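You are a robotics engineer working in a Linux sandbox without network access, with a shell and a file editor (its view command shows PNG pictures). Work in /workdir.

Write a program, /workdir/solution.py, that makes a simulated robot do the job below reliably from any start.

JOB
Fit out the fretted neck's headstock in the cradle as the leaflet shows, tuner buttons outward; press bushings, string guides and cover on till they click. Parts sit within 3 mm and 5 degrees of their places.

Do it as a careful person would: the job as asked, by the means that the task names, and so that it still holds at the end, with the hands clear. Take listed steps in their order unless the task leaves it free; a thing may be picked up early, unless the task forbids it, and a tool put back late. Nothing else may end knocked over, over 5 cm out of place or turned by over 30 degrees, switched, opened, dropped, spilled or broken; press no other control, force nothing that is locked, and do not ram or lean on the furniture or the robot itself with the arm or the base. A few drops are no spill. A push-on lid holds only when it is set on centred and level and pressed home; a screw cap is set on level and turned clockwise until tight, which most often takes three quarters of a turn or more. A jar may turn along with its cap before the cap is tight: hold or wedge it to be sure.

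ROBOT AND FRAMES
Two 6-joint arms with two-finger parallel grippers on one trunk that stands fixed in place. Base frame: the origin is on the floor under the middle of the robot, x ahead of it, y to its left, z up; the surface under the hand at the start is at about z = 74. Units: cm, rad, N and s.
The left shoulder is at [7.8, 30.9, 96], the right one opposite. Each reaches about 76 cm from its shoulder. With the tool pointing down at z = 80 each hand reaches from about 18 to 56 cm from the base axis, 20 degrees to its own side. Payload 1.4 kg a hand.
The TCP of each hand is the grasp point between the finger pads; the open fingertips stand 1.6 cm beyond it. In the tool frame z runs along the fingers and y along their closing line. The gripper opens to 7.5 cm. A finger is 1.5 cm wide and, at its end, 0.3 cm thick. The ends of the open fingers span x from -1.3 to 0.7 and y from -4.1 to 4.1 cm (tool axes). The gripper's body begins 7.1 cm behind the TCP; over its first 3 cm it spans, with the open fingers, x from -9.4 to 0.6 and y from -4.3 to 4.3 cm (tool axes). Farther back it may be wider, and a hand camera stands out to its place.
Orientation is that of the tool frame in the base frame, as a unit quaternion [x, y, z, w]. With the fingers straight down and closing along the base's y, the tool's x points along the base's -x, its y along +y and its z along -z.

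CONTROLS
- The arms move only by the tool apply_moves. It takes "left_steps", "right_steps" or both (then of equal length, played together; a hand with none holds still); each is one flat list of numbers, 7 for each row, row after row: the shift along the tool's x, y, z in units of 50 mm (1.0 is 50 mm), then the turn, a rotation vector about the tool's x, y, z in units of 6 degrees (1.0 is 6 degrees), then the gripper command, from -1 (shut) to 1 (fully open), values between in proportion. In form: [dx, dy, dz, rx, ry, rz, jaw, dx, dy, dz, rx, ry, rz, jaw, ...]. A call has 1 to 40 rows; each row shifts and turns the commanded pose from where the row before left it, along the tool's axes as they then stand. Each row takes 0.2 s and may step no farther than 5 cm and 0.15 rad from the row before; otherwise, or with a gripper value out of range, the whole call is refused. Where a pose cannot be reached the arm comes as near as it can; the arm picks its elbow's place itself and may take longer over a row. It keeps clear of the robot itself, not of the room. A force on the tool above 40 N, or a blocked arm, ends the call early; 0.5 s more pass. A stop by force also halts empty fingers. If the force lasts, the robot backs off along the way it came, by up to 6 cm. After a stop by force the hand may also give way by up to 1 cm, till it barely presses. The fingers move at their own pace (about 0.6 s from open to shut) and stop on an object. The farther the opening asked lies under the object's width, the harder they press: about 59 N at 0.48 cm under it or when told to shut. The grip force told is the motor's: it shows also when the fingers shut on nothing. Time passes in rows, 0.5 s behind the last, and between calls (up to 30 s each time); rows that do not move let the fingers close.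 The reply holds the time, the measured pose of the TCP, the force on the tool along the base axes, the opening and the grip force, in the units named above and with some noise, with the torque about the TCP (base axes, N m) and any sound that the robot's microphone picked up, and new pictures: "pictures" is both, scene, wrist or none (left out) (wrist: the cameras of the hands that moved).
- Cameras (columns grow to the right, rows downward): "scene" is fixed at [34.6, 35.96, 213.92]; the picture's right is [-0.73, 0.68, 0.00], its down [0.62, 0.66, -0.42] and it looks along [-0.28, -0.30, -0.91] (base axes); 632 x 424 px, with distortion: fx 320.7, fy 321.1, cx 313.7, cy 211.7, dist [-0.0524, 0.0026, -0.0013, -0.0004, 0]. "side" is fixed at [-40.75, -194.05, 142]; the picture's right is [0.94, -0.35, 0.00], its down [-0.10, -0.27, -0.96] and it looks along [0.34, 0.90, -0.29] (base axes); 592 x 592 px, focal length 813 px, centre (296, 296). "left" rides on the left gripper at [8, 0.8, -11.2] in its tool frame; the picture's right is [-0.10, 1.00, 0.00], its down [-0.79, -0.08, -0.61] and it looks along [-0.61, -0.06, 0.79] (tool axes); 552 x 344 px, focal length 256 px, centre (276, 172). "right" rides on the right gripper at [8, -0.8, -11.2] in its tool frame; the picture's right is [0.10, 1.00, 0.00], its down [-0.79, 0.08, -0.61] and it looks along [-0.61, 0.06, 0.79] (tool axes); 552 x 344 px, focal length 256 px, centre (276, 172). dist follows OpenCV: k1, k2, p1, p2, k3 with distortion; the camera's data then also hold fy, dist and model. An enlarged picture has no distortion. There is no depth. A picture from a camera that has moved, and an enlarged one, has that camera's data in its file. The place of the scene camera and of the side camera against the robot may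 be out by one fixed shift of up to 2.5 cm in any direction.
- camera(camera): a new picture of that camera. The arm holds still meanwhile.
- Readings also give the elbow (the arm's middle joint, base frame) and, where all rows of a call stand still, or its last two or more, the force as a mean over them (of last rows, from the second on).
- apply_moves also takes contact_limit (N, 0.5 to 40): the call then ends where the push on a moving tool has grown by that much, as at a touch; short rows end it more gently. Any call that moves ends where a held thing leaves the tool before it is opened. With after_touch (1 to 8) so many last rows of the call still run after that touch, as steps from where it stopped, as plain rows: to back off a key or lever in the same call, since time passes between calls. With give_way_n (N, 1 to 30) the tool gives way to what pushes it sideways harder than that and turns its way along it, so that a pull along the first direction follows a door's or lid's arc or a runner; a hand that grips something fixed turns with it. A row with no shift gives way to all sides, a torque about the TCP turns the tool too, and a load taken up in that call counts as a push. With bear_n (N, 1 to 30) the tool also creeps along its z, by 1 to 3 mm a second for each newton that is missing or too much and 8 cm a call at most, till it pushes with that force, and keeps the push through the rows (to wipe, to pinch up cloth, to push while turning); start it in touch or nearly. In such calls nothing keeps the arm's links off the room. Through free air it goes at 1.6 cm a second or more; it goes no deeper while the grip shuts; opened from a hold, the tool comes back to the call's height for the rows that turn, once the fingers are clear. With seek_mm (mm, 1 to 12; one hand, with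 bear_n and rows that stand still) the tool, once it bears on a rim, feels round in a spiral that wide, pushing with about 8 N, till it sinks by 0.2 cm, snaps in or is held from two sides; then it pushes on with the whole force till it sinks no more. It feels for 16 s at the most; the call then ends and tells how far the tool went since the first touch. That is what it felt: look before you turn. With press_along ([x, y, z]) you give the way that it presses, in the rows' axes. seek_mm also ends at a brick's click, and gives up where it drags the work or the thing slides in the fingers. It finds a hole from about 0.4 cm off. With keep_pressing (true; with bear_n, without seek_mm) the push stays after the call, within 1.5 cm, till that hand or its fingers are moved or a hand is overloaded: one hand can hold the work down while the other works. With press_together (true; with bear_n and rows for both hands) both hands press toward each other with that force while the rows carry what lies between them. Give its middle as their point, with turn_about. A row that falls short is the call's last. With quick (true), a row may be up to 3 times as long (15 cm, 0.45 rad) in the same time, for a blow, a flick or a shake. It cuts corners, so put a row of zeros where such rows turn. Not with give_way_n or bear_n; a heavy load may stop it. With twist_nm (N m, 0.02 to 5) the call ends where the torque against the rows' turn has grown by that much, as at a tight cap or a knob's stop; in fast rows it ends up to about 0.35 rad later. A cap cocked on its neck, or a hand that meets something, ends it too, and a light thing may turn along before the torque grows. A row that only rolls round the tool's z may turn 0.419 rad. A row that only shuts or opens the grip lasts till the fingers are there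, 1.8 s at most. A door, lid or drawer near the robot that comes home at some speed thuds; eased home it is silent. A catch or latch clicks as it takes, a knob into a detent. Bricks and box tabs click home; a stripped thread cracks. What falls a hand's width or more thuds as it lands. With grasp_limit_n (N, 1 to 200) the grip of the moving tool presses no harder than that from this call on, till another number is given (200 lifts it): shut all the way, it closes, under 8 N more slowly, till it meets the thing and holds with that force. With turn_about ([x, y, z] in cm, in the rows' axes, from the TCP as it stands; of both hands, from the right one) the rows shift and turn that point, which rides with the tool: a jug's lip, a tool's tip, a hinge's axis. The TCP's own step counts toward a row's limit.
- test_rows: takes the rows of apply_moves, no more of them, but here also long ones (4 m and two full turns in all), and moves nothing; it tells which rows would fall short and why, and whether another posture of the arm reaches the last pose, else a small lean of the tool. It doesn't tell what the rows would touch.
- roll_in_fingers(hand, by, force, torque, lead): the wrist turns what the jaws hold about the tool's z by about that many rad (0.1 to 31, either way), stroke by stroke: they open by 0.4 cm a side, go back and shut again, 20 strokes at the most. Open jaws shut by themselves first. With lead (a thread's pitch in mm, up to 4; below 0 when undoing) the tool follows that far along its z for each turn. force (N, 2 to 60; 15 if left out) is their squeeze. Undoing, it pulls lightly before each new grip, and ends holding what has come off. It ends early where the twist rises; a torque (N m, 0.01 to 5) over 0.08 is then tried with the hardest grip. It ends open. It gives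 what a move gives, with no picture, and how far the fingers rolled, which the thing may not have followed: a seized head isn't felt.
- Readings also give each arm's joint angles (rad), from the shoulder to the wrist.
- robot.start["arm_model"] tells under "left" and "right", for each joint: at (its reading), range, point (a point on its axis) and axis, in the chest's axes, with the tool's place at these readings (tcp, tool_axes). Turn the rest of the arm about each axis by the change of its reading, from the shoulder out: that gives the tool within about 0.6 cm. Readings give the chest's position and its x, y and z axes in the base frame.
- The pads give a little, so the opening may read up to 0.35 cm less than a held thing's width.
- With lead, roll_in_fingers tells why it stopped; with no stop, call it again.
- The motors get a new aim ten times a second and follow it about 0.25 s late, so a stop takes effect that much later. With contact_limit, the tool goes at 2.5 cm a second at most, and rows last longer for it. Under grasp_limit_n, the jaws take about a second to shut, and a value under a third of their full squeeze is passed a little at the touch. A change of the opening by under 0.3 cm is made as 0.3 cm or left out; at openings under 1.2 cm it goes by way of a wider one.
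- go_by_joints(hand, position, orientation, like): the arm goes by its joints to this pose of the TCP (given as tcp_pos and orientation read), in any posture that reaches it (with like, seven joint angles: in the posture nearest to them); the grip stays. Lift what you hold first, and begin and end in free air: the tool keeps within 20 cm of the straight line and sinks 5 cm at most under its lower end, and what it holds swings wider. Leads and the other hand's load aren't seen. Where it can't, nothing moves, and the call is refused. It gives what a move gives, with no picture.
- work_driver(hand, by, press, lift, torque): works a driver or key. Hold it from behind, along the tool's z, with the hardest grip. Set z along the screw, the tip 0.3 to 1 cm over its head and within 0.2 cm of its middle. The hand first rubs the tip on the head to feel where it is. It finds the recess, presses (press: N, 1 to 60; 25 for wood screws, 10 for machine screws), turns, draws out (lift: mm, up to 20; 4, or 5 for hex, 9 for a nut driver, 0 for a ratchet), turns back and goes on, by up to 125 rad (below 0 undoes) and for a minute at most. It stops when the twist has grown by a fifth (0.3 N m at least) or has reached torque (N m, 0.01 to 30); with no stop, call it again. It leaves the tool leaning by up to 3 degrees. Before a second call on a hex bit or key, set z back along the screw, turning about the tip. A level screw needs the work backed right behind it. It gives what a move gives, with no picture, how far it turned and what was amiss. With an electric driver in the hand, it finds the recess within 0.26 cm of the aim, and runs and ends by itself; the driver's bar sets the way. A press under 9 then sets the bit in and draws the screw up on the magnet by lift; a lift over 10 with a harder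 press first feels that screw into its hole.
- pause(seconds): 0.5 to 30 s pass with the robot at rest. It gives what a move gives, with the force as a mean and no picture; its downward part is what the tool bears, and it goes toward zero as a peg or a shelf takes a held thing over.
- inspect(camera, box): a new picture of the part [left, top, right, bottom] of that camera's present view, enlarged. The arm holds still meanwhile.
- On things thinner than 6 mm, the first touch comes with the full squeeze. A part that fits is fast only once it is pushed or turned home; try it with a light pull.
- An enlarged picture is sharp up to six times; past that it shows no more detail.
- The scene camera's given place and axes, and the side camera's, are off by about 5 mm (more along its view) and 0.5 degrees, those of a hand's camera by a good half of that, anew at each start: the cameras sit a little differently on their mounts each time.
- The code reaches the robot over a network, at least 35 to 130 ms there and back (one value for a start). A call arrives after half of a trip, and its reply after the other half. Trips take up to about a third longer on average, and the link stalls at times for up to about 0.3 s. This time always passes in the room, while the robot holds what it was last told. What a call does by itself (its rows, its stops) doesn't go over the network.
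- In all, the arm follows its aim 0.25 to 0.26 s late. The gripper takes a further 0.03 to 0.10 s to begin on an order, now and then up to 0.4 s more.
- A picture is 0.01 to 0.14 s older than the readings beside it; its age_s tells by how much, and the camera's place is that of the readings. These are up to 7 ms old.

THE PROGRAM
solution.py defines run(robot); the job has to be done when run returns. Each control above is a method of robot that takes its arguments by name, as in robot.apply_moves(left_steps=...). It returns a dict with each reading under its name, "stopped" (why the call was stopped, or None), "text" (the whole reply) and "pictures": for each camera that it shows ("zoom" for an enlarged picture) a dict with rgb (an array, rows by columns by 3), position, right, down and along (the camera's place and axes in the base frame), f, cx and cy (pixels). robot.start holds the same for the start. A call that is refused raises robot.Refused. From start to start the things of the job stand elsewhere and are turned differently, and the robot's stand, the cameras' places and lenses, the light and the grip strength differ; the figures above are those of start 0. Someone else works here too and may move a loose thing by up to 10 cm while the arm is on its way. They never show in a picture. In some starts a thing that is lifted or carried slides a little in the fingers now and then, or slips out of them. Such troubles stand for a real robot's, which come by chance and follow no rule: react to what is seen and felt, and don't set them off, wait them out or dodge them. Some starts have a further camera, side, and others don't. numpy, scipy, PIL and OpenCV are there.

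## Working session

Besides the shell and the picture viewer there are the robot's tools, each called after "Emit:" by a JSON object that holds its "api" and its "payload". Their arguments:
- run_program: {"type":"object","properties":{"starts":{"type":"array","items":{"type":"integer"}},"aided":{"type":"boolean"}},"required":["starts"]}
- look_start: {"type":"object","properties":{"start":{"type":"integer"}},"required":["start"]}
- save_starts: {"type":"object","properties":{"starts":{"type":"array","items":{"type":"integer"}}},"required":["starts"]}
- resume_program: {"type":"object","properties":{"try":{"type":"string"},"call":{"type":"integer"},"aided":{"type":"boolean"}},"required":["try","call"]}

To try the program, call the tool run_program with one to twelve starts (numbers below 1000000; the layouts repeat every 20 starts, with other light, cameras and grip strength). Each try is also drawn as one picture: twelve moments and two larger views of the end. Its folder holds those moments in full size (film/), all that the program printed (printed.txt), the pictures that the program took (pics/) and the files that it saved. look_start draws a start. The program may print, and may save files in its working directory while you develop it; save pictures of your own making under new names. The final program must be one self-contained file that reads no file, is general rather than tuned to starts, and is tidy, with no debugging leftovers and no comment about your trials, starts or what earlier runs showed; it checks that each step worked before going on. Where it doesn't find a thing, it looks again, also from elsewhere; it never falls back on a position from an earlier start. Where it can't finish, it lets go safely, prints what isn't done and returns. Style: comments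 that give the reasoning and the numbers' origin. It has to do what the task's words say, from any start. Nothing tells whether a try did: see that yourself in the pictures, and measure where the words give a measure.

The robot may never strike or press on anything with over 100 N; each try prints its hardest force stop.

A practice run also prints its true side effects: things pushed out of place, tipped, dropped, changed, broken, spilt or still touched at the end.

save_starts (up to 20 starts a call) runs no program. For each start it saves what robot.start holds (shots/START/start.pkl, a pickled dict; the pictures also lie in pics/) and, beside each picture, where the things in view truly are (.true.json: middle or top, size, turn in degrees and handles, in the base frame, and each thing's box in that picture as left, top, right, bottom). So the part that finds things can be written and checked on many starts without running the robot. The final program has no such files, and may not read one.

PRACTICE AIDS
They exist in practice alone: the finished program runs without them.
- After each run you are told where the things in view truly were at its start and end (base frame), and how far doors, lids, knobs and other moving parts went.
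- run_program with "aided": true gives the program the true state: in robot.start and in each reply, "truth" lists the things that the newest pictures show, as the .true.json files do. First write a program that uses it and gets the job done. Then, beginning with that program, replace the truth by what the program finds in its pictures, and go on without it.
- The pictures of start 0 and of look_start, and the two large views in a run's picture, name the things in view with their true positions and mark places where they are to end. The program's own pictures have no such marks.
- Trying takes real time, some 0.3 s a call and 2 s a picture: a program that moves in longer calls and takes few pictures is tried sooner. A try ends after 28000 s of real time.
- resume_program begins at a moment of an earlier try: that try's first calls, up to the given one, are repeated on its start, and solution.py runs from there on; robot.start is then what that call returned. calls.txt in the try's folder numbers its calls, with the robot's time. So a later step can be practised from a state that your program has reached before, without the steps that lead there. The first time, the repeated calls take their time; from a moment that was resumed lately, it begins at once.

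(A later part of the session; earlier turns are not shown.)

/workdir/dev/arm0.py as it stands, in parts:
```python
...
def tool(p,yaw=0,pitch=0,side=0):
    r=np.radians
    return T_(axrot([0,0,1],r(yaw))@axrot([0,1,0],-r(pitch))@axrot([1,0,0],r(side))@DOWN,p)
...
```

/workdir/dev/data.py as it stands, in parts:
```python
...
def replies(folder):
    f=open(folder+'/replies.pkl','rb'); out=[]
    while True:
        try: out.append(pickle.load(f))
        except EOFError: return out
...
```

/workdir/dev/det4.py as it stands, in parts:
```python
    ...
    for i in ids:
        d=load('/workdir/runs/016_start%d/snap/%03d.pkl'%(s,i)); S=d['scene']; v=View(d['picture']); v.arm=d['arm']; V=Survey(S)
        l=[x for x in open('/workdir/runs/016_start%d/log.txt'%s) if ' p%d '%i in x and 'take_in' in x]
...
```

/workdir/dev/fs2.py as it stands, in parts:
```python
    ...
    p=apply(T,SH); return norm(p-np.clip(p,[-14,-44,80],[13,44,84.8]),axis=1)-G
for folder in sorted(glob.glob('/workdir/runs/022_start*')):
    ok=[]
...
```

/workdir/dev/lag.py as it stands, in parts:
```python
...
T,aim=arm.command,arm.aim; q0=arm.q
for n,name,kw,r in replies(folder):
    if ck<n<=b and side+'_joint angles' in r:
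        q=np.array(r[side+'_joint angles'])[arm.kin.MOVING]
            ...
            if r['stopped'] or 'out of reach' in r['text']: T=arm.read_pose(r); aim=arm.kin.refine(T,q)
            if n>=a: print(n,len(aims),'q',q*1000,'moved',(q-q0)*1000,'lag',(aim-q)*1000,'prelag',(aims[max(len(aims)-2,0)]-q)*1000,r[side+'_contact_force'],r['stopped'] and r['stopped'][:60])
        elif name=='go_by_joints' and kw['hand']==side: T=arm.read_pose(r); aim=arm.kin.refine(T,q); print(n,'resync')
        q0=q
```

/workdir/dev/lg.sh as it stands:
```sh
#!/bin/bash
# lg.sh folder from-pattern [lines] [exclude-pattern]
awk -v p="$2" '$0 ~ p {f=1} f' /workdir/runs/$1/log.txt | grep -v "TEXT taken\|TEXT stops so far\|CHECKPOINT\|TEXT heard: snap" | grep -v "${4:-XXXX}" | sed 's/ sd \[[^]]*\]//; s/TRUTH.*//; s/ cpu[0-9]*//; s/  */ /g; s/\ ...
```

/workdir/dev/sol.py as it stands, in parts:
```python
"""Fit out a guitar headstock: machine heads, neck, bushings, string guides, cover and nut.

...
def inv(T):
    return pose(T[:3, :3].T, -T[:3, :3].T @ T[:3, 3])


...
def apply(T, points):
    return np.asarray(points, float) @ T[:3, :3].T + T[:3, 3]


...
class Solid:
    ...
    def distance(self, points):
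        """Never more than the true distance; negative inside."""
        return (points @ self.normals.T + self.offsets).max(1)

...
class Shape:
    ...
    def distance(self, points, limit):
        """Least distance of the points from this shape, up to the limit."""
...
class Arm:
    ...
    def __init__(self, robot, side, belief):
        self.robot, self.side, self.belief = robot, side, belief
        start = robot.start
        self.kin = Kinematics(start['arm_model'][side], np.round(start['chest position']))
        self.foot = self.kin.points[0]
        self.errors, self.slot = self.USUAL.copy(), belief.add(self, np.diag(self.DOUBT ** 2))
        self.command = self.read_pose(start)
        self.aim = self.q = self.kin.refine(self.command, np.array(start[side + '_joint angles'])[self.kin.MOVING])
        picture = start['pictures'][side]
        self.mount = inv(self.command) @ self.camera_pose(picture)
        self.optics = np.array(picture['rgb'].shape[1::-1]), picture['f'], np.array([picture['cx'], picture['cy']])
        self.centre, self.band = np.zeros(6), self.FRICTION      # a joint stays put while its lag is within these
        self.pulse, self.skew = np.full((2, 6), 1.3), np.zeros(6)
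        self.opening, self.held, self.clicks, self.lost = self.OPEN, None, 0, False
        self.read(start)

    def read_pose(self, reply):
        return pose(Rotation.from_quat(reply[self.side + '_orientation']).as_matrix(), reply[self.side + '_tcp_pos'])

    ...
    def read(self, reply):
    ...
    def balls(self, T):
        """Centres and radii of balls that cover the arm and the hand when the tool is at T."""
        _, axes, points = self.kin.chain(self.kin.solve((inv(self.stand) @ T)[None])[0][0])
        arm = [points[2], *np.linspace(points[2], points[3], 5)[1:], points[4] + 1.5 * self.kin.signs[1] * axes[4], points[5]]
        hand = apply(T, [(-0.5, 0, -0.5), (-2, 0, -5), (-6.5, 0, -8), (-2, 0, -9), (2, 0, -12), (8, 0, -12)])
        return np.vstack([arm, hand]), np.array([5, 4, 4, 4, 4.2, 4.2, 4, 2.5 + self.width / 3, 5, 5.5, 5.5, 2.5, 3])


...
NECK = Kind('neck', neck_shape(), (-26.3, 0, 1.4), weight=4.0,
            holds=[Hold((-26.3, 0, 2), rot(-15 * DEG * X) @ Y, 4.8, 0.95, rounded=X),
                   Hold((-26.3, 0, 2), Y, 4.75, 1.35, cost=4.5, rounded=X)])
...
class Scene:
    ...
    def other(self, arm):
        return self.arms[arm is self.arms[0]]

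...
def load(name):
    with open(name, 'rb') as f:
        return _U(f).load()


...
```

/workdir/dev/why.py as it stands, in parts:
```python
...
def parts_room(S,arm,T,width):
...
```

View /workdir/v/a.png

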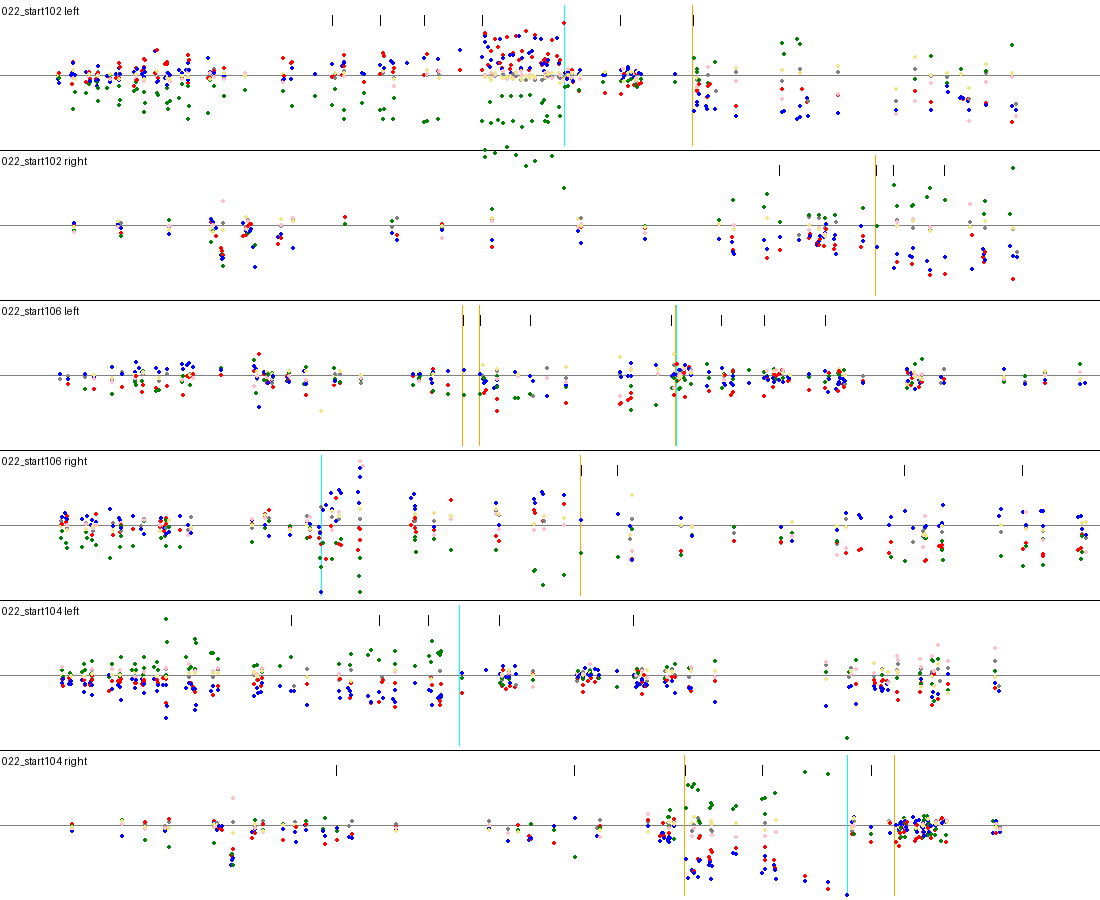

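```bash
cd /workdir/dev && python3 lag.py 022_start106 636 662 right; ./lg.sh 022_start106 "c63[0-9] " 22; python3 - <<'EOF'
from data import *
for f in sorted(glob.glob('/workdir/runs/022_start*')):
    R=replies(f)
    for i,(n,name,kw,r) in enumerate(R):
        if name=='go_by_joints':
            s=kw['hand']; print(f[-3:],n,s,np.round(np.subtract(r[s+'_tcp_pos'],kw['position']),2),r['stopped'],round(r['time_s']-R[i-1][3].get('time_s',0),1),[l for l in r['text'].split('\n') if not l.startswith(('left_','right_','chest','time_s','stops so','left joints','right joints'))])
EOF
```

```text
centre [-0.  5. -8. -3.  0. -0.] band [13. 21. 19. 21. 18. 17.]
636 3 q [  -30.   496.  2498.    68.  2103. -1660.] moved [ 0.  0.  0. -2.  0.  0.] lag [  1.   4.  -1. -10.  -2.  -0.] prelag [  1.   4.  -1. -10.  -2.  -0.] [1.5, 0.3, 2.0] None
637 8 q [  -31.   435.  2494.   133.  2107. -1662.] moved [ -1. -61.  -4.  65.   4.  -2.] lag [  1. -17.  -9.  -5.  46.   0.] prelag [  1. -37. -28.  15.  46.   0.] [2.5, 0.9, -6.7] None
640 31 q [  -38.   -80.  2154.   995.  2105. -1676.] moved [  -7. -515. -340.  862.   -2.  -14.] lag [  4. -12. -23. -10.  49.  10.] prelag [ -9. -32. -42.  10.  49.  -7.] [-0.2, -0.8, -5.1] None
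641 34 q [  283.   714.  1098.  1559.  2093. -1278.] moved [  321.   794. -1056.   564.   -12.   398.] lag [ 10. -10. -28. -60.  34.  92.] prelag [ 23.  10. -49. -40.  15. 109.] [-6.2, -5.2, -5.0] None
642 resync
644 2 q [  279.   712.  1145.  1536.  2087. -1295.] moved [ -2.  -2.  18. -16.   0.  -7.] lag [ -0. -15.  -8.  18.  40.   0.] prelag [  1.  -8. -13.  17.  20.   4.] [6.2, 0.6, -3.6] None
646 40 q [  -44.   426.  2503.   134.  2094. -1676.] moved [ -323.  -286.  1358. -1402.     7.  -381.] lag [-11.  -9.  17.  -3.  78. -22.] prelag [-11.  -9.  17.  -3.  78. -22.] [0.2, 2.0, -0.9] None
647 1 q [  -40.   424.  2503.   134.  2093. -1676.] moved [ 4. -2.  0.  0. -1.  0.] lag [ -1. -27.  -4.  18.  59.  -3.] prelag [ -1. -27.  -4.  18.  59.  -3.] [-1.0, 0.2, -6.7] None
648 7 q [  -37.   422.  2494.   136.  2094. -1674.] moved [ 3. -2. -9.  2.  1.  2.] lag [ -3. -29.   2.  21.  61.  -2.] prelag [  9. -45. -16.  36.  82.  13.] [1.8, 0.5, -5.9] None
649 7 q [  -37.   414.  2494.   145.  2094. -1676.] moved [ 0. -8.  0.  9.  0. -2.] lag [ -3. -25.   2.  18.  61.   0.] prelag [  9. -45.   2.  38.  82.  15.] [1.6, 0.8, -4.2] None
650 7 q [  -37.   410.  2494.   152.  2094. -1674.] moved [ 0. -4.  0.  7.  0.  2.] lag [ -3. -22.   2.  14.  61.  -2.] prelag [  9. -44.   2.  38.  82.  13.] [1.4, 0.1, -3.9] None
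652 8 q [  -37.   487.  2496.    65.  2101. -1670.] moved [  0.  77.   2. -87.   7.   4.] lag [ -3. -24.   4.  26.  55.  -4.] prelag [ 9. -2.  4. -0. 76. 10.] [-0.4, 0.1, -5.3] None
653 7 q [  -37.   487.  2491.    80.  2101. -1670.] moved [ 0.  0. -5. 15.  0.  0.] lag [ -3. -25.   9.  14.  55.  -4.] prelag [  9. -45. -10.  35.  76.  11.] [1.4, -0.4, -5.8] None
654 7 q [  -37.   487.  2503.    80.  2105. -1670.] moved [ 0.  0. 12.  0.  4.  0.] lag [ -3. -25.  -3.  14.  51.  -4.] prelag [  9. -46.  15.  36.  72.  10.] [-2.0, 1.2, -5.9] None
655 7 q [  -37.   485.  2491.    87.  2101. -1669.] moved [  0.  -2. -12.   7.  -4.   1.] lag [ -3. -23.   9.   7.  54.  -5.] prelag [  9. -43. -10.  30.  32.  10.] [-0.2, 1.1, -6.2] None
656 5 q [  -38.   501.  2491.    65.  2107. -1670.] moved [ -1.  16.   0. -22.   6.  -1.] lag [ -5.  12.   7. -21.  45. -13.] prelag [ -5.  12.   7. -21.  45. -13.] [-2.5, 2.6, 5.5] None
657 2 q [  -38.   501.  2491.    65.  2107. -1670.] moved [0. 0. 0. 0. 0. 0.] lag [ -5.  13.   7. -21.  43. -13.] prelag [ -5.  13.   7. -21.  43. -13.] [-2.9, 1.8, 6.9] None
658 2 q [  -38.   501.  2491.    65.  2107. -1670.] moved [0. 0. 0. 0. 0. 0.] lag [ -5.  13.   7. -21.  41. -12.] prelag [ -5.  13.   7. -21.  41. -12.] [-2.4, 1.9, 5.9] None
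659 2 q [  -38.   501.  2491.    65.  2107. -1670.] moved [0. 0. 0. 0. 0. 0.] lag [ -5.  14.   8. -20.  39. -12.] prelag [ -5.  14.   8. -20.  39. -12.] [-2.3, 3.7, 5.4] None
660 2 q [  -38.   499.  2491.    66.  2108. -1670.] moved [ 0. -2.  0.  1.  1.  0.] lag [ -7. -18.   6.   7.  51. -14.] prelag [ -6.  -1.   7.  -7.  45. -13.] [1.1, 3.3, -1.5] None
661 3 q [  -38.   499.  2491.    56.  2135. -1670.] moved [  0.   0.   0. -10.  27.   0.] lag [ -7. -18.   6.  17.  24. -14.] prelag [ -7. -18.   6.  17.  24. -14.] [1.2, 1.0, -2.3] None
662 8 q [  -38.   363.  2482.   192.  2133. -1670.] moved [   0. -136.   -9.  136.   -2.    0.] lag [ -7.  -8.  11.  24.   4. -13.] prelag [ -7. -28.  -8.  47.   3. -13.] [1.0, 2.5, 0.9] None
p211 creep [0. 1.2 0. 10.7 6.7 2.5] got [-0.9 1.9 -4.3 17.3 3.2 2. ] tcp [-0.228 -0.065 0.013] in 3 left [0. -0.2 0. 1.3 0.9 0.3]
p213 confirm [31.62 -42.85 75.41] in tool [-0.36 -0.01 0.67] 
p213 creep [0. -0.9 0. -0.2 4.4 0.2] got [-0.6 -1.6 -3.4 6.2 2.5 0.4] tcp [0.043 -0.053 0.107] in 1 left [0. 1.5 0. -0.2 0.3 -0. ]
p215 confirm [31.62 -42.85 75.41] in tool [-0.44 -0.02 0.7 ] 
p215 grip right 0.00 -> 4.75
p215 move right [31.64 -42.86 77.75] lean30 miss [-0.02 -0.05 -0.15] in 1
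p216 held [-0.17 0. 0.14] tilt 0.1
p216 INSERT neck [0. 0. 3.1]
p216 HALT something holds the right arm back
p216 RECOVER None
p216 move right [31.63 -42.93 78.22] lean30 miss [0.01 0.02 -0.23] in 3
p217 held [-0.18 0. 0.12] tilt 0.6
p217 move right [31.63 -42.94 76.56] lean30 miss [0.01 -0.04 -0.11] in 4
p217 push 0.5 0 [0.1 27.6 -0. -27.5 0. 0.1] got [-1.8 13.8 -0.2 -21. 8. -1.1] tcp [0.125 -0.146 -0.187] in 5
p217 let go
p217 grip right 5.55 -> 5.54
p217 move right [31.9 -43.45 79.72] lean32 miss [0.16 0.01 0. ] in 1
p218 follow_up neck [29.51 -16.79 73.96]
p219 follow_up block [46.52 13.7 73.99]
p219 REVIEW MH
p221 sound MH [-3.8 -2.4] 0.78 xy [-0.076 -0.042] h 0.044 tilt 0.4 turn 0.2 
p221 sound MH [0. -2.4] 0.78 xy [-0.03 -0.019] h 0.038 tilt 0.3 turn 0.3 
100 501 right [-0.1  -0.19 -0.12] None 0.8 []
100 503 left [0.09 0.2  0.01] None 0.9 []
100 1140 left [ 0.04 -0.03  0.04] None 0.8 []
100 1147 left [0.03 0.01 0.04] None 0.8 []
100 1167 left [ 0.01 -0.06  0.08] None 0.8 []
100 1187 left [0.01 0.01 0.01] None 0.8 []
100 1207 left [ 0.06 -0.02  0.06] None 0.8 []
100 1227 left [ 0.02 -0.02  0.04] None 0.9 []
100 1247 left [ 0.03 -0.02  0.07] None 0.8 []
100 1291 left [ 0.03 -0.04  0.06] None 0.8 []
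100 1311 left [0.04 0.01 0.04] None 0.8 []
100 1331 left [-0.01  0.05 -0.09] None 0.9 []
100 1351 left [0.06 0.02 0.09] None 0.8 []
101 668 right [0.   0.01 0.01] None 0.8 []
102 1128 left [ 0.05 -0.02  0.03] None 0.7 []
103 354 right [ 0.02 -0.01 -0.05] None 0.8 []
104 919 left [-0.02  0.07 -0.02] None 0.8 []
104 1694 right [-0.01  0.05 -0.09] None 0.8 []
105 905 right [ 0.08  0.01 -0.02] None 0.8 []
105 1269 left [-0.01  0.   -0.03] None 0.8 []
106 642 right [-0.39 -0.13 -0.64] None 0.8 []
106 1352 left [ 0.09 -0.02  0.02] None 0.8 []
107 401 right [ 0.09 -0.01  0.05] None 0.8 []
107 426 right [-0.01  0.09  0.04] None 0.8 []
117 1303 right [ 0.03 -0.05 -0.01] None 0.8 []
118 1661 right [-0.15 -0.06 -0.2 ] None 0.8 []
```

```bash
cd /workdir/dev && cat > c106.py <<'EOF'
from why import *
np.set_printoptions(precision=2, suppress=True, linewidth=200)
folder='/workdir/runs/'+sys.argv[1]; sn=int(sys.argv[2]); calls=list(map(int,sys.argv[4:])); side=sys.argv[3]
S=load(folder+'/snap/%03d.pkl'%sn)['scene']; arm=S.arms[side=='right']
print('cradle',S.cradle.T[:3,3],'held',arm.held and arm.held.kind.name)
for n,name,kw,r in replies(folder):
    if n in calls:
        arm.aim=np.array(r[side+'_joint angles'])[arm.kin.MOVING]; arm.read(r); o=S.other(arm); o.aim=np.array(r[o.side+'_joint angles'])[arm.kin.MOVING]; o.read(r)
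        print(n,'tool',arm.tool[:3,3],arm.tool[:3,2],'F',r[side+'_contact_force'],'M',r[side+'_moment'],parts_room(S,arm,arm.tool,arm.width),'other',o.tool[:3,3])
        if arm.held is S.neck:
            P=arm.held.pose; print('   head',apply(P,[7,0,0]),'heel',apply(P,[-56,0,0]),'in cradle',apply(inv(S.cradle.T)@P,[[7,0,0],[-56,0,0]]).ravel())
            b,rad=o.balls(o.tool); print('   other arm to neck',min((so.distance(apply(inv(P),b))-rad).min() for so in NECK.shape.solids), 'own',min((so.distance(apply(inv(P),arm.balls(arm.tool)[0][:7]))-4).min() for so in NECK.shape.solids))
EOF
python3 c106.py 022_start106 216 right 637 640 641 642; grep -n "c50[01] " -B6 ../runs/022_start100/log.txt | grep -v "TEXT" | cut -c1-140 | tail -7;  python3 lag.py 022_start100 497 503 right; ./lg.sh 022_start106 "c50[5-9] " 6;  python3 lag.py 022_start106 503 512 left
```

```text
cradle [47.61 -3.29 73.97] held neck
637 tool [ 31.66 -42.93  77.64] [ 0.05 -0.5  -0.86] F [2.5, 0.9, -6.7] M [-0.06, 0.03, -0.02] held-bench 1.45 f+-bench 2.20 f--bench 2.22 other [45.31  3.18 91.6 ]
   head [28.9  -9.73 75.31] heel [ 34.14 -72.52  75.49] in cradle [ -6.57  18.67   1.3  -69.32  13.     1.45]
   other arm to neck 15.271753263137924 own 4.957504533758577
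640 tool [ 31.44 -43.05  96.04] [ 0.03 -0.5  -0.87] F [-0.2, -0.8, -5.1] M [-0.04, 0.04, 0.0] f--cradle 3.00 f--block 3.00 f--bushing 3.00 other [45.32  3.18 91.64]
   head [28.49 -9.88 93.74] heel [ 34.03 -72.63  93.85] in cradle [ -6.73  19.11  19.73 -69.44  13.14  19.81]
   other arm to neck 12.603710137661167 own 4.957877616109084
641 tool [ 46.52 -30.6   96.73] [-0.06 -0.53 -0.85] F [-6.2, -5.2, -5.0] M [0.18, 0.09, 1.07] body-room 2.16 f--room 2.19 held-room 2.82 other [46.71  5.3  91.59]
   head [44.08  2.56 93.7 ] heel [ 48.23 -60.29  95.23] in cradle [  5.81   3.61  19.73 -57.    -0.97  21.23]
   other arm to neck -2.7673297011774176 own 4.870195023468508
642 tool [ 46.11 -30.73  96.09] [-0.08 -0.53 -0.85] F [1.9, -0.1, -3.1] M [-0.2, 0.0, 0.26] f--room 2.15 body-room 2.27 held-room 2.99 other [46.39  4.8  91.59]
   head [43.46  2.42 93.13] heel [ 47.89 -60.41  94.54] in cradle [  5.67   4.23  19.16 -57.13  -0.64  20.54]
   other arm to neck -2.1102943122272118 own 4.873597655132112
258-[c494 p177 cpu44]   confirm [ 33.   -38.    75.43] in tool [-0.37 -0.1   0.69] TRUTH fretted neck [33.9, -36.1, 75.3] yaw -88.0 tilt 0
259-[c495 p177 cpu44]   grip right 0.00 -> 4.74
260-[c496 p177 cpu44]     move right [ 32.96 -38.03  77.76] lean30 miss [ 0.18  0.05 -0.02] in 1
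261-[c497 p178 cpu44]   held [-0.13 -0.    0.13] tilt 1.0
262-[c497 p178 cpu44] INSERT neck [0.  0.  3.1]
263:[c501 p178 cpu44] HALT something holds the right arm back
264:[c501 p178 cpu44] RECOVER None
centre [-5. -8. -5. -1. -4. -3.] band [ 9. 27. 15. 13. 14. 12.]
499 31 q [  141.    31.  2037.  1086.  2079. -1407.] moved [   0. -468. -312.  774.  -10.    0.] lag [ -3. -10. -25.   9.  57.  -0.] prelag [ -3. -38. -41.  23.  39.  -0.] [-0.4, -1.5, -6.1] None
500 28 q [  284.   682.  1159.  1518.  2080. -1285.] moved [ 143.  651. -878.  432.    1.  122.] lag [  4. -15. -39. -56.  28.  80.] prelag [ 13.  11. -57. -40.  10.  92.] [-7.3, -5.3, -6.1] None
501 resync
p180 failed MH right s0.21 n144 z3.0
p180 observe xy [0.807 -0.186] h 1.764 tilt 2.9 turn 0.1 
p180 HALT something is in the way of the left hand
p180 RECOVER None
p180 move left [50.55 0.49 83.9 ] lean22 miss [-0.45 0.33 -1.28] in 1
p180 move left [30.74 14.73 79.44] lean21 miss [-0.08 0.01 0.01] in 1
centre [ -2. -10.  -7.   2.  -0.  -2.] band [11. 26. 14. 15. 16. 12.]
507 8 q [ 581.  990. 1044.  771. 1737.  703.] moved [-16. -36.  89. -72. -50.   5.] lag [-2.  3. 10.  7. -6.  0.] prelag [-13. -22.  27.  -9. -25.  12.] [0.9, -0.2, 2.0] None
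508 7 q [ 581.  990. 1044.  770. 1737.  702.] moved [ 0.  0.  0. -1.  0. -1.] lag [-0.  5. 12.  9. -6.  1.] prelag [10. 27. 32. 25. -6.  1.] [3.0, -3.0, 3.6] None
509 7 q [ 581.  988. 1045.  768. 1737.  702.] moved [ 0. -2.  1. -2.  0.  0.] lag [-0.  7. 11. 11. -6.  1.] prelag [10. 29. 31. 27. -6.  1.] [3.1, -2.2, 3.4] None
510 7 q [ 581.  988. 1045.  768. 1738.  703.] moved [0. 0. 0. 0. 1. 1.] lag [-0.  7. 11. 11. -7. -0.] prelag [-0. 29. 31. 27. -7. -0.] [1.5, -0.9, 2.8] None
511 2 q [ 581.  988. 1045.  768. 1738.  703.] moved [0. 0. 0. 0. 0. 0.] lag [-2. -3.  3.  5. -5. -1.] prelag [-1.  2.  7.  8. -6. -0.] [1.4, -2.0, 0.2] None
512 9 q [ 581.  976.  991.  862. 1738.  702.] moved [  0. -12. -54.  94.   0.  -1.] lag [ -3. -21.  -9.   6.  -4.   1.] prelag [ -3. -43. -29.  21.  -4.   1.] [2.0, -1.9, -1.0] None
```

```bash
cd /workdir/dev && awk '{match($0,/\[c[0-9]+/); c=substr($0,RSTART+2,RLENGTH-2)+0; if (c>=361 && c<=545) print}' ../runs/022_start106/log.txt | grep -v "TEXT\|CHECKPOINT" | sed 's/ sd \[[^]]*\]//; s/ cpu[0-9]*//; s/  */ /g; s/machine head/MH/g; s/\[ /[/g' | cut -c1-160 | head -120
```

```text
[c361 p140] sound MH [0. -2.4] 0.67 xy [-0.023 -0.026] h 0.006 tilt 0.4 turn 0.1 TRUTH MH [51.4, -3.2, 77.9] yaw -90.0 tilt 0
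[c361 p140] CHECK MH done
[c361 p140] PLAN MH [32.7 19. 74.8] left cost 0.9 hold 0 yaw 300 pitch 25 open 1.6 seat [3.8 -2.4 2. ]
[c362 p140] grip left 1.60 -> 1.55
[c365 p141] confirm [32.72 19.09 74.84] in tool [2.93 -0.16 7.07] TRUTH MH [33.1, 18.3, 75.9] yaw -153.0 tilt 0
[c368 p141] move left [32.47 19.58 79.93] lean25 miss [-0.04 0.03 -0.12] in 3
[c369 p142] confirm [32.72 19.08 74.83] in tool [1.52 -0.04 4.76] TRUTH MH [33.1, 18.3, 75.9] yaw -153.0 tilt 0
[c370 p142] move left [32.47 19.57 77.95] lean25 miss [0.04 -0.01 -0.03] in 1
[c371 p143] confirm [32.73 19.08 74.84] in tool [0.81 -0.07 2.99] TRUTH MH [33.1, 18.3, 75.9] yaw -153.0 tilt 0
[c372 p143] grip left 0.00 -> 0.45
[c373 p143] move left [32.52 19.58 79.41] lean25 miss [0.19 -0.04 0.16] in 1
[c374 p144] held [0.29 0. 0.97] tilt 0.2
[c374 p144] INSERT MH [3.8 -2.4 2. ]
[c380 p144] move left [49.87 0.52 81.49] lean25 miss [-0.05 -0.1 0.19] in 1
[c382 p144] watch from [39.7 -25.8 87.1] worker eye [38.6 0.5 87.9] [49.82 0.42 81.68] lean25
[c384 p146] failed MH right s0.14 n161 z1.9
[c384 p146] observe xy [0.343 -0.037] h 2.067 tilt 5.5 turn 0.5 TRUTH MH [51.3, 0.4, 79.2] yaw -96.0 tilt 10
[c388 p146] move left [49.83 0.52 80.44] lean20 miss [0.28 -0.23 0.57] in 4
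[c390 p148] failed MH right s0.18 n150 z3.6
[c390 p148] observe xy [0.346 -0.238] h 1.375 tilt 0.5 turn 1.2 TRUTH MH [51.4, 0.2, 78.4] yaw -96.0 tilt 15
[c398 p148] creep [0. 6.5 0. 4.2 4.3 21.8] got [-0.9 3.6 -8. 8.9 2.4 20.5] tcp [-0.001 0.031 -0.033] in 8 left [0. 6. 0. 1. -0.7 0.6]
[c400 p150] failed MH right s0.22 n146 z2.6
[c400 p150] observe xy [0.221 -0.21 ] h 1.426 tilt 2.7 turn 1.0 TRUTH MH [51.3, 0.3, 78.4] yaw -95.0 tilt 15
[c402 p150] creep [0. 7.9 0. -1.5 5.9 17.7] got [1.4 7.1 -12.8 5.7 7. 13.5] tcp [0.118 -0.064 -0.046] in 2 left [0. 6.7 0. 2.7 1.7 4.2]
[c404 p152] failed MH right s0.21 n136 z3.3
[c404 p152] observe xy [0.354 -0.248] h 1.436 tilt 3.3 turn 0.5 TRUTH MH [51.5, 0.3, 78.4] yaw -94.0 tilt 15
[c407 p152] creep [0. 7.8 0. 2.5 2.2 10.3] got [-0. 9.7 -19.6 16. 3.9 8.3] tcp [0.043 0.021 -0.001] in 3 left [0. 7.7 0. 1.7 -1.6 2.8]
[c409 p154] failed MH right s0.23 n143 z3.2
[c409 p154] observe xy [0.355 -0.222] h 1.446 tilt 3.6 turn 0.1 TRUTH MH [51.5, 0.3, 78.4] yaw -94.0 tilt 15
[c414 p154] creep [0. 8. 0. 1. -0.1 4.2] got [0.3 11.5 -23. 15.9 2.3 0.4] tcp [0.096 0.001 0.004] in 5 left [0. 7.9 0. 3.3 -3.3 4. ]
[c416 p156] failed MH right s0.24 n137 z3.5
[c416 p156] observe xy [0.411 -0.236] h 1.456 tilt 3.8 turn 0.2 TRUTH MH [51.5, 0.3, 78.4] yaw -94.0 tilt 15
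[c417 p156] creep [0. 8.1 0. 2.3 -2.1 -0.6] got [-0.3 6.5 -13. 9.1 -0. -0.2] tcp [0.043 -0.001 -0.003] in 1 left [0. 7.9 0. 3.3 -3.3 -0.4]
[c422 p156] push 2.0 0 [0. 27. 0. -0. -0. -0.] got [-0.6 10. -17.4 9.5 0.7 -0.2] tcp [0.131 -0.02 -0.029] in 5
[c424 p158] failed MH right s0.21 n136 z4.1
[c424 p158] observe xy [0.538 -0.265] h 1.457 tilt 3.9 turn 0.5 TRUTH MH [51.7, 0.2, 78.4] yaw -94.0 tilt 15
[c430 p158] push 2.0 0.008 [0. 26.8 0. 0. -0. -0. ] got [-0.5 11.6 -21. 9.7 2.8 0.7] tcp [0.191 0.01 -0.042] in 6
[c432 p160] failed MH right s0.21 n141 z4.3
[c432 p160] observe xy [0.731 -0.26 ] h 1.433 tilt 3.9 turn 3.0 TRUTH MH [51.8, 0.2, 78.4] yaw -94.0 tilt 15
[c438 p160] push 2.0 0.016 [0. 25.9 0. 0. -0. -0. ] got [1.5 11.2 -20.7 9.8 5.1 -0.1] tcp [0.157 -0.04 -0.026] in 6
[c440 p162] failed MH right s0.27 n154 z3.0
[c440 p162] observe xy [0.883 -0.295] h 1.459 tilt 3.5 turn 1.3 TRUTH MH [52.0, 0.2, 78.4] yaw -94.0 tilt 14
[c441 p162] move left [50.78 0.16 81.73] lean20 miss [-0.17 0.14 -0.48] in 1
[c445 p162] move left [49.73 0.62 80.27] lean23 miss [0.43 -0.07 0.56] in 4
[c447 p164] failed MH right s0.19 n141 z4.1
[c447 p164] observe xy [0.438 -0.038] h 1.370 tilt 1.6 turn 0.2 TRUTH MH [51.6, 0.5, 78.3] yaw -95.0 tilt 11
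[c451 p164] creep [0. 6.3 0. 1.4 -9.4 7.5] got [-1.6 6.3 -13.9 10.3 1.1 5. ] tcp [0.086 0.037 -0.006] in 4 left [0. 5.9 0. 2.4 -14.2 2.1]
[c453 p166] failed MH right s0.18 n135 z3.5
[c453 p166] observe xy [0.499 -0.09 ] h 1.366 tilt 1.6 turn 0.6 TRUTH MH [51.7, 0.4, 78.3] yaw -95.0 tilt 11
[c459 p166] creep [0. 5.9 0. 3. -11.6 -5.2] got [0.8 8.6 -18.5 13. -3.2 -0.5] tcp [0.047 -0.125 0.03 ] in 6 left [0. 6.3 0. 6.4 -7.1 -4.1]
[c461 p168] failed MH right s0.20 n141 z2.8
[c461 p168] observe xy [0.525 -0.15 ] h 1.410 tilt 1.5 turn 0.6 TRUTH MH [51.7, 0.3, 78.3] yaw -95.0 tilt 11
[c465 p168] creep [0. 6.7 0. 4.4 -10. -5.7] got [-1.2 11.2 -22.2 15.7 -3.4 0.4] tcp [0.098 -0.047 -0.016] in 4 left [0. 6. 0. 8. -10.4 -6.4]
[c467 p170] failed MH right s0.21 n137 z3.0
[c467 p170] observe xy [0.593 -0.203] h 1.403 tilt 1.8 turn 0.8 TRUTH MH [51.8, 0.3, 78.3] yaw -95.0 tilt 12
[c472 p170] creep [0. 6.3 0. 7.6 -10.1 -7.6] got [-0.8 8.2 -16. 12.6 -3.4 -7.2] tcp [0.041 0.007 -0.017] in 5 left [0. 5.8 0. 9. -9.9 -0.8]
[c474 p172] failed MH right s0.23 n149 z2.3
[c474 p172] observe xy [0.524 -0.213] h 1.483 tilt 2.0 turn 1.0 TRUTH MH [51.8, 0.2, 78.3] yaw -95.0 tilt 12
[c478 p172] creep [0. 8.2 0. 4. -8.5 -10.9] got [0.2 7.7 -17. 12.1 -3.6 -11.3] tcp [0.033 -0.043 0.027] in 4 left [0. 8.6 0. 6.3 -5.3 0.2]
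[c483 p172] push 2.0 0 [0. 27.8 0. 0. -0. 0. ] got [-0.1 7.4 -12.2 5.7 0.8 -0.2] tcp [0.12 -0.044 -0.033] in 5
[c485 p174] failed MH right s0.24 n147 z1.7
[c485 p174] observe xy [0.657 -0.29 ] h 1.507 tilt 2.0 turn 0.0 TRUTH MH [51.9, 0.2, 78.3] yaw -96.0 tilt 12
[c491 p174] push 2.0 0.008 [0. 27.2 0. 0. -0. 0. ] got [-0.2 6.7 -9.8 -2.1 4.4 -0.3] tcp [0.24 -0.041 -0.058] in 6
[c493 p176] failed MH right s0.26 n145 z3.4
[c493 p176] observe xy [0.927 -0.33 ] h 1.465 tilt 2.6 turn 0.0 TRUTH MH [52.2, 0.1, 78.3] yaw -96.0 tilt 11
[c499 p176] push 2.0 0.016 [0. 25.1 0. 0. -0. 0. ] got [0.8 3.4 -6.7 -0.5 2.1 -0.4] tcp [0.128 -0.082 0.02 ] in 6
[c501 p178] failed MH right s0.24 n160 z3.0
[c501 p178] observe xy [1.058 -0.37 ] h 1.455 tilt 3.0 turn 0.3 TRUTH MH [52.3, 0.1, 78.3] yaw -96.0 tilt 11
[c502 p178] move left [50.9 0.18 81.54] lean23 miss [-0.23 0.21 -0.39] in 1
[c504 p178] watch from [46.9 -32.3 104.4] worker eye [39.7 0.3 87.8] [50.67 0.39 81.15] lean23
[c506 p180] failed MH right s0.21 n144 z3.0
[c506 p180] observe xy [0.807 -0.186] h 1.764 tilt 2.9 turn 0.1 TRUTH MH [52.1, 0.3, 78.6] yaw -96.0 tilt 12
[c510 p180] HALT something is in the way of the left hand
[c510 p180] RECOVER None
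[c512 p180] move left [50.55 0.49 83.9 ] lean22 miss [-0.45 0.33 -1.28] in 1
[c515 p180] move left [30.74 14.73 79.44] lean21 miss [-0.08 0.01 0.01] in 1
[c516 p181] held [0.19 -0.14 0.55] tilt 0.6
[c520 p181] move left [30.75 14.73 77.81] lean21 miss [0.39 -0.23 0.64] in 4
[c525 p181] push 0.5 0 [0.3 46. 13.6 -59.3 0.1 0.3] got [-0.5 8. -0.3 -31.3 -6.9 0.3] tcp [0.49 -0.39 -0.045] in 5
[c525 p181] let go
[c526 p181] grip left 1.23 -> 1.23
[c527 p181] move left [31.5 14.53 81.96] lean23 miss [-0.05 -0. -0.03] in 1
[c531 p182] follow_up neck [29.38 -16.61 73.99]
[c534 p183] follow_up block [46.5 13.77 73.99]
[c534 p183] REVIEW MH
[c540 p185] sound MH [-3.8 -2.4] 0.77 xy [-0.077 -0.046] h -0.004 tilt 0.6 turn 0.2 TRUTH MH [51.3, -7.1, 77.9] yaw -90.0 tilt 0
[c540 p185] sound MH [0. -2.4] 0.81 xy [-0.029 -0.021] h 0.016 tilt 0.4 turn 0.1 TRUTH MH [51.4, -3.2, 77.9] yaw -90.0 tilt 0
[c540 p185] sound MH [3.8 -2.4] 0.24 xy [0. 0.] h 0.000 tilt 0.0 turn 0.0 TRUTH MH [51.4, -3.2, 77.9] yaw -90.0 tilt 0
[c540 p185] sound MH [-3.8 2.4] 0.79 xy [-0.046 0.015] h -0.002 tilt 0.5 turn 0.1 TRUTH MH [44.1, -7.0, 77.9] yaw 90.0 tilt 0
[c540 p185] sound MH [0. 2.4] 0.78 xy [0.082 0.004] h 0.019 tilt 0.7 turn 0.2 TRUTH MH [44.3, -3.2, 77.9] yaw 91.0 tilt 0
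[c540 p185] sound MH [3.8 2.4] 0.74 xy [-0.054 0.038] h 0.026 tilt 0.5 turn 0.4 TRUTH MH [44.1, 0.7, 77.9] yaw 90.0 tilt 0
[c540 p185] seats DD-DDD-----------
[c540 p185] PLAN MH [32.1 13.6 74.8] left cost 0.7 hold 0 yaw 315 pitch 25 open 1.6 seat [3.8 -2.4 2. ]
[c541 p185] grip left 1.60 -> 1.62
[c544 p186] confirm [31.7 13.66 74.77] in tool [3.14 -0.04 6.95] TRUTH MH [32.3, 13.2, 75.9] yaw -124.0 tilt 0
```

```bash
cd /workdir && sed -n 112,251p src/3_vision.py; grep -h "failed" runs/022_start*/log.txt | awk '{print $5,$6,$7}' | sed 's/ s0.*//; s/left\|right//' | sort | uniq -c; grep -c observe runs/022_start*/log.txt | tr '\n' ' '
```

```text
                maps.append(e - 0.7 * cv2.blur(e, (15, 15)))
            self.coarse[cell] = np.array(maps)
        return self.coarse[cell]

    def votes(self, maps, layers, pixels, cells, cell):
        """For each shift of up to so many cells, the sum of the maps at the points.

        Each point reads one layer, which is given by its number or, for edge maps, by a normal."""
        if layers.ndim == 2:
            layers = np.round(bearing(layers.T) * 8 / np.pi).astype(int) % 8
        spots = ((pixels + 0.5) // cell).astype(int)
        low = spots.min(0) - cells
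        window = self.crop(maps, low, spots.max(0) + cells + 1)
        shifts = np.lib.stride_tricks.sliding_window_view(window, (2 * cells + 1,) * 2, (1, 2))
        x, y = (spots - cells - low).T
        return shifts[layers, y, x].sum(0)

    def surface(self, shape, T, step):
        """A grid of pixels on a shape, and the finish that shows at each."""
        corners = self.project(apply(T, shape.corners))
        low = corners.min(0)
        labels = np.zeros(((corners.max(0) - low) / step + 2).astype(int)[::-1], np.uint8)
        for solid in sorted(shape.solids, key=lambda solid: -norm(apply(T, solid.middle))):
            hull = cv2.convexHull(((self.project(apply(T, solid.corners)) - low) / step).astype(np.float32))
            inner = hull.mean(0) + (hull - hull.mean(0)) * 0.85
            cv2.fillConvexPoly(labels, (16 * inner).astype(np.int32), 1 + FINISHES.index(solid.finish), shift=4)
        y, x = np.nonzero(labels)
        return low + step * np.c_[x, y], labels[y, x] - 1

    def shrink(self, image, cell):
        w, h = self.size // cell
        return cv2.resize(image[:h * cell, :w * cell], (int(w), int(h)), interpolation=cv2.INTER_AREA)

    @staticmethod
    def crop(maps, low, high):
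        """The part of the maps between two corners (x, y), filled up with zeros."""
        out = np.zeros((len(maps), high[1] - low[1], high[0] - low[0]), np.float32)
        (x0, y0), (x1, y1) = np.maximum(low, 0), np.minimum(high, maps.shape[:0:-1])
        if x1 > x0 and y1 > y0:
            out[:, y0 - low[1]:y1 - low[1], x0 - low[0]:x1 - low[0]] = maps[:, y0:y1, x0:x1]
        return out

    def motion(self, T, points):
        """Pixels of the points, and how they move under a twist of the shape (n x 2 x 6)."""
        seen = apply(T, points)
        slope = np.zeros((len(seen), 2, 3))
        slope[:, 0, 0] = slope[:, 1, 1] = self.f / seen[:, 2]
        slope[:, :, 2] = -self.f * seen[:, :2] / seen[:, 2:] ** 2
        slope = slope @ T[:3, :3]
        return self.project(seen), np.concatenate([slope, np.cross(points[:, None], slope)], 2)


class Fit:
    """A shape brought onto a picture's edges, from an expected pose with a covariance of its twist."""

    def __init__(self, view, shape, expected, covariance, screens=()):
        self.view, self.shape, self.screens = view, shape, screens
        self.expected, self.covariance = expected, covariance
        self.T, self.support, self.core, self.count = expected, 0.0, 0.0, 0
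        points, normals = view.edges(shape, expected, screens)
        if len(points) < 12:
            return
        self.slack = self.model_error(points)
        self.covariance = covariance + self.slack
        J = view.motion(expected, points)[1]
        spread = np.sqrt(np.einsum('nij,jk,nik->n', J, self.covariance, J).mean())
        reaches = [2.5, 2, 1.5, 1.2, 1.2]
        if spread > 2.5:
            cell = int(np.clip(spread / 7, 2, 6))
            self.T = self.sweep(points, normals, J, spread, cell)
            reaches = [2 * cell, 1.5 * cell, 1.5 * cell, cell + 1, 3] + reaches
        self.settle(reaches)

    def model_error(self, points):
        """Covariance for what no number of edge points averages out: shading, blur, size errors.

        A third of a pixel plus 0.1 mm sideways; turn and distance follow from that over the extent."""
        middle = points.mean(0)
        extent = max(np.sqrt(((points - middle) ** 2).sum(1).mean()), 0.3)
        eye = inv(self.expected)[:3, 3]
        distance = norm(middle - eye)
        blur = 0.01 + 0.3 * distance / self.view.f
        A = adjoint(pose(swing(UP, middle - eye), middle))
        self.ray = A[:, 2]
        sigma = np.array([0.7, 0.7, distance / extent, 1.5 / extent, 1.5 / extent, 1 / extent]) * blur
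        return (A * sigma ** 2) @ A.T

    def sweep(self, points, normals, J, spread, cell):
        """Best shift of the whole outline, tried for the likeliest changes of its form."""
        values, vectors = np.linalg.eigh(self.covariance)
        root = vectors * np.sqrt(np.maximum(values, 0))
        mean = J.mean(0) @ root
        _, sizes, modes = np.linalg.svd(((J @ root) - mean).reshape(-1, 6) / np.sqrt(len(J)), full_matrices=False)
        grids = [np.linspace(-2.2, 2.2, 2 * n + 1) if n else [0.0]
                 for n in np.minimum((1.2 * sizes[:3] / cell).astype(int), [4, 2, 1])]
        cells = int(min(3 * spread, 100) / cell) + 1
        shifts = np.stack(np.meshgrid(*[np.arange(-cells, cells + 1) * cell] * 2), -1)
        stiffness = np.linalg.inv(mean @ mean.T + cell ** 2 * np.eye(2))
        odds = np.einsum('...i,ij,...j', shifts, stiffness, shifts)
        best = (-np.inf, None)
        for amounts in np.stack(np.meshgrid(*grids), -1).reshape(-1, 3):
            moved = (J @ root - mean) @ (amounts @ modes[:3])
            pixels = self.view.project(apply(self.expected, points)) + moved
            score = self.view.votes(self.view.edge_maps(cell), normals, pixels, cells, cell) / len(points)
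            score -= 0.004 * (odds + amounts @ amounts)
            if score.max() > best[0]:
                best = (score.max(), moved + shifts.reshape(-1, 2)[score.argmax()])
        goal, T = self.view.project(apply(self.expected, points)) + best[1], self.expected
        for _ in range(3):
            pixels, J = self.view.motion(T, points)
            J = J.reshape(-1, 6)
            T = self.step(T, J.T @ J * 0.1, J.T @ (goal - pixels).ravel() * 0.1)
        return T

    def step(self, T, information, pull):
        x = untwist(inv(self.expected) @ T)
        gain = np.linalg.solve(np.eye(6) + self.covariance @ information, self.covariance)
        return self.expected @ twist(gain @ (pull + information @ x))

    def settle(self, reaches):
        for i, reach in enumerate(reaches):
            if i in (0, len(reaches) - 4):
                points, normals = self.view.edges(self.shape, self.T, self.screens)
                if len(points) < 12:
                    return
            pixels, J = self.view.motion(self.T, points)
            offset, clear = self.view.search(pixels, normals, reach)
            J = np.einsum('ni,nij->nj', normals, J)
            weight = clear / (1 + (offset / (0.7 * reach)) ** 2) ** 2
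            self.information, self.pull = J.T @ (J * weight[:, None]), J.T @ (weight * offset)
            if i < len(reaches) - 1:
                self.T = self.step(self.T, self.information, self.pull)
        self.pixels, self.match = np.clip(pixels, 0, self.view.size - 1), clear * np.exp(-0.5 * (offset / 1.1) ** 2)
        self.count, self.support = len(points), self.match.mean()
        # Long straight edges match anywhere along them: only the edges round a large thing's origin prove it.
        near = norm(points[:, :2], axis=1) < 6
        self.core = self.match[near].sum() / max(near.sum(), 30)
        x = untwist(inv(self.expected) @ self.T)
        self.surprise = np.sqrt(x @ np.linalg.solve(self.covariance, x))

     14 bushing 
      8 cover 
     69 machine head 
      7 neck 
      1 nut 
     11 string guide 
runs/022_start100/log.txt:80 runs/022_start101/log.txt:113 runs/022_start102/log.txt:115 runs/022_start103/log.txt:126 runs/022_start104/log.txt:142 runs/022_start105/log.txt:111 runs/022_start106/log.txt:145 runs/022_start107/log.txt:163 runs/022_start113/log.txt:106 runs/022_start115/log.txt:101 runs/022_start117/log.txt:110 runs/022_start118/log.txt:134 
```

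```bash
cd /workdir && for s in 100 101 102 103 104 105 106 107 113 115 117 118; do echo -n "$s: "; grep "failed" runs/022_start$s/log.txt | sed 's/\[c[0-9]* p\([0-9]*\) cpu[0-9]*\] *failed/\1/; s/machine head/MH/; s/string guide/G/; s/bushing/B/; s/ right / r /; s/ left / l /; s/ n[0-9]* z/z/' | tr '\n' ';' | cut -c1-700; echo; done
```

```text
100: 404 G r s0.06z0.9;

101: 213 neck l s0.77z6.6;335 MH r s0.22z0.6;337 MH r s0.32z1.0;339 MH r s0.25z0.9;341 MH r s0.30z1.2;349 MH r s0.33z0.6;

102: 135 MH r s0.60z13.5;176 neck l s0.75z6.9;249 MH r s0.34z0.7;250 MH l s0.19z0.3;252 MH l s0.24z0.8;254 MH l s0.20z0.5;257 MH l s0.26z1.0;259 MH l s0.15z0.7;261 MH l s0.17z0.5;263 MH r s0.33z0.9;281 MH l s0.23z0.5;284 MH l s0.16z0.8;286 MH l s0.17z0.5;288 MH l s0.19z0.6;289 MH l s0.23z0.5;387 MH l s0.24z0.9;538 cover r s0.12z0.9;

103: 233 MH r s0.28z1.0;235 MH r s0.33z1.1;

104: 296 MH r s0.32z1.4;322 B r s0.61z9.1;324 B r s0.11z6.6;383 MH r s0.27z1.0;440 G l s0.44z6.2;442 G l s0.14z1.6;443 G r s0.12z1.0;445 neck r s0.74z6.4;445 G r s0.13z0.8;447 G r s0.15z0.9;449 G l s0.10z2.4;452 G r s0.14z0.6;540 cover l s0.84z8.2;585 nut r s0.24z1.3;

105: 453 neck r s0.19z1.3;

106: 146 MH r s0.14z1.9;148 MH r s0.18z3.6;150 MH r s0.22z2.6;152 MH r s0.21z3.3;154 MH r s0.23z3.2;156 MH r s0.24z3.5;158 MH r s0.21z4.1;160 MH r s0.21z4.3;162 MH r s0.27z3.0;164 MH r s0.19z4.1;166 MH r s0.18z3.5;168 MH r s0.20z2.8;170 MH r s0.21z3.0;172 MH r s0.23z2.3;174 MH r s0.24z1.7;176 MH r s0.26z3.4;178 MH r s0.24z3.0;180 MH r s0.21z3.0;234 neck l s0.18z8.9;248 MH l s0.32z0.3;271 neck l s0.05z0.2;299 MH l s0.34z1.0;371 B r s0.12z0.6;373 B r s0.16z1.0;375 B r s0.30z2.0;390 MH r s0.33z1.0;392 MH r s0.32z1.2;396 MH r s0.31z0.4;540 cover l s0.33z2.6;541 cover l s0.30z1.9;572 cover l s0.55z7.5;578 cover l s0.54z7.1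;

107: 250 B l s0.30z1.2;599 cover l s0.34z2.7;599 cover l s0.26z3.6;

113: 184 MH l s0.28z0.5;186 MH l s0.21z0.6;188 MH l s0.29z0.5;188 MH l s0.30z0.8;189 MH l s0.27z0.7;189 MH l s0.29z0.6;234 B r s0.27z2.1;266 MH l s0.30z1.4;269 MH l s0.20z1.0;281 MH l s0.33z0.9;294 MH l s0.35z0.7;296 MH l s0.32z0.6;341 MH l s0.24z0.9;342 MH r s0.34z0.7;371 G r s0.21z1.8;

115: 194 MH l s0.31z1.1;195 B r s0.20z3.3;196 MH l s0.31z0.6;198 B l s0.33z0.8;205 MH l s0.35z1.1;206 MH l s0.29z1.2;353 MH r s0.35z0.7;359 MH r s0.34z0.6;

117: 398 G r s0.14z0.8;405 B r s0.31z0.7;405 B r s0.29z0.3;405 B r s0.21z0.6;405 B r s0.22z0.7;405 MH r s0.30z0.4;405 MH r s0.20z0.8;405 B r s0.28z0.7;405 MH r s0.28z0.9;

118: 190 neck l s0.78z6.3;413 G l s0.17z1.5;
```

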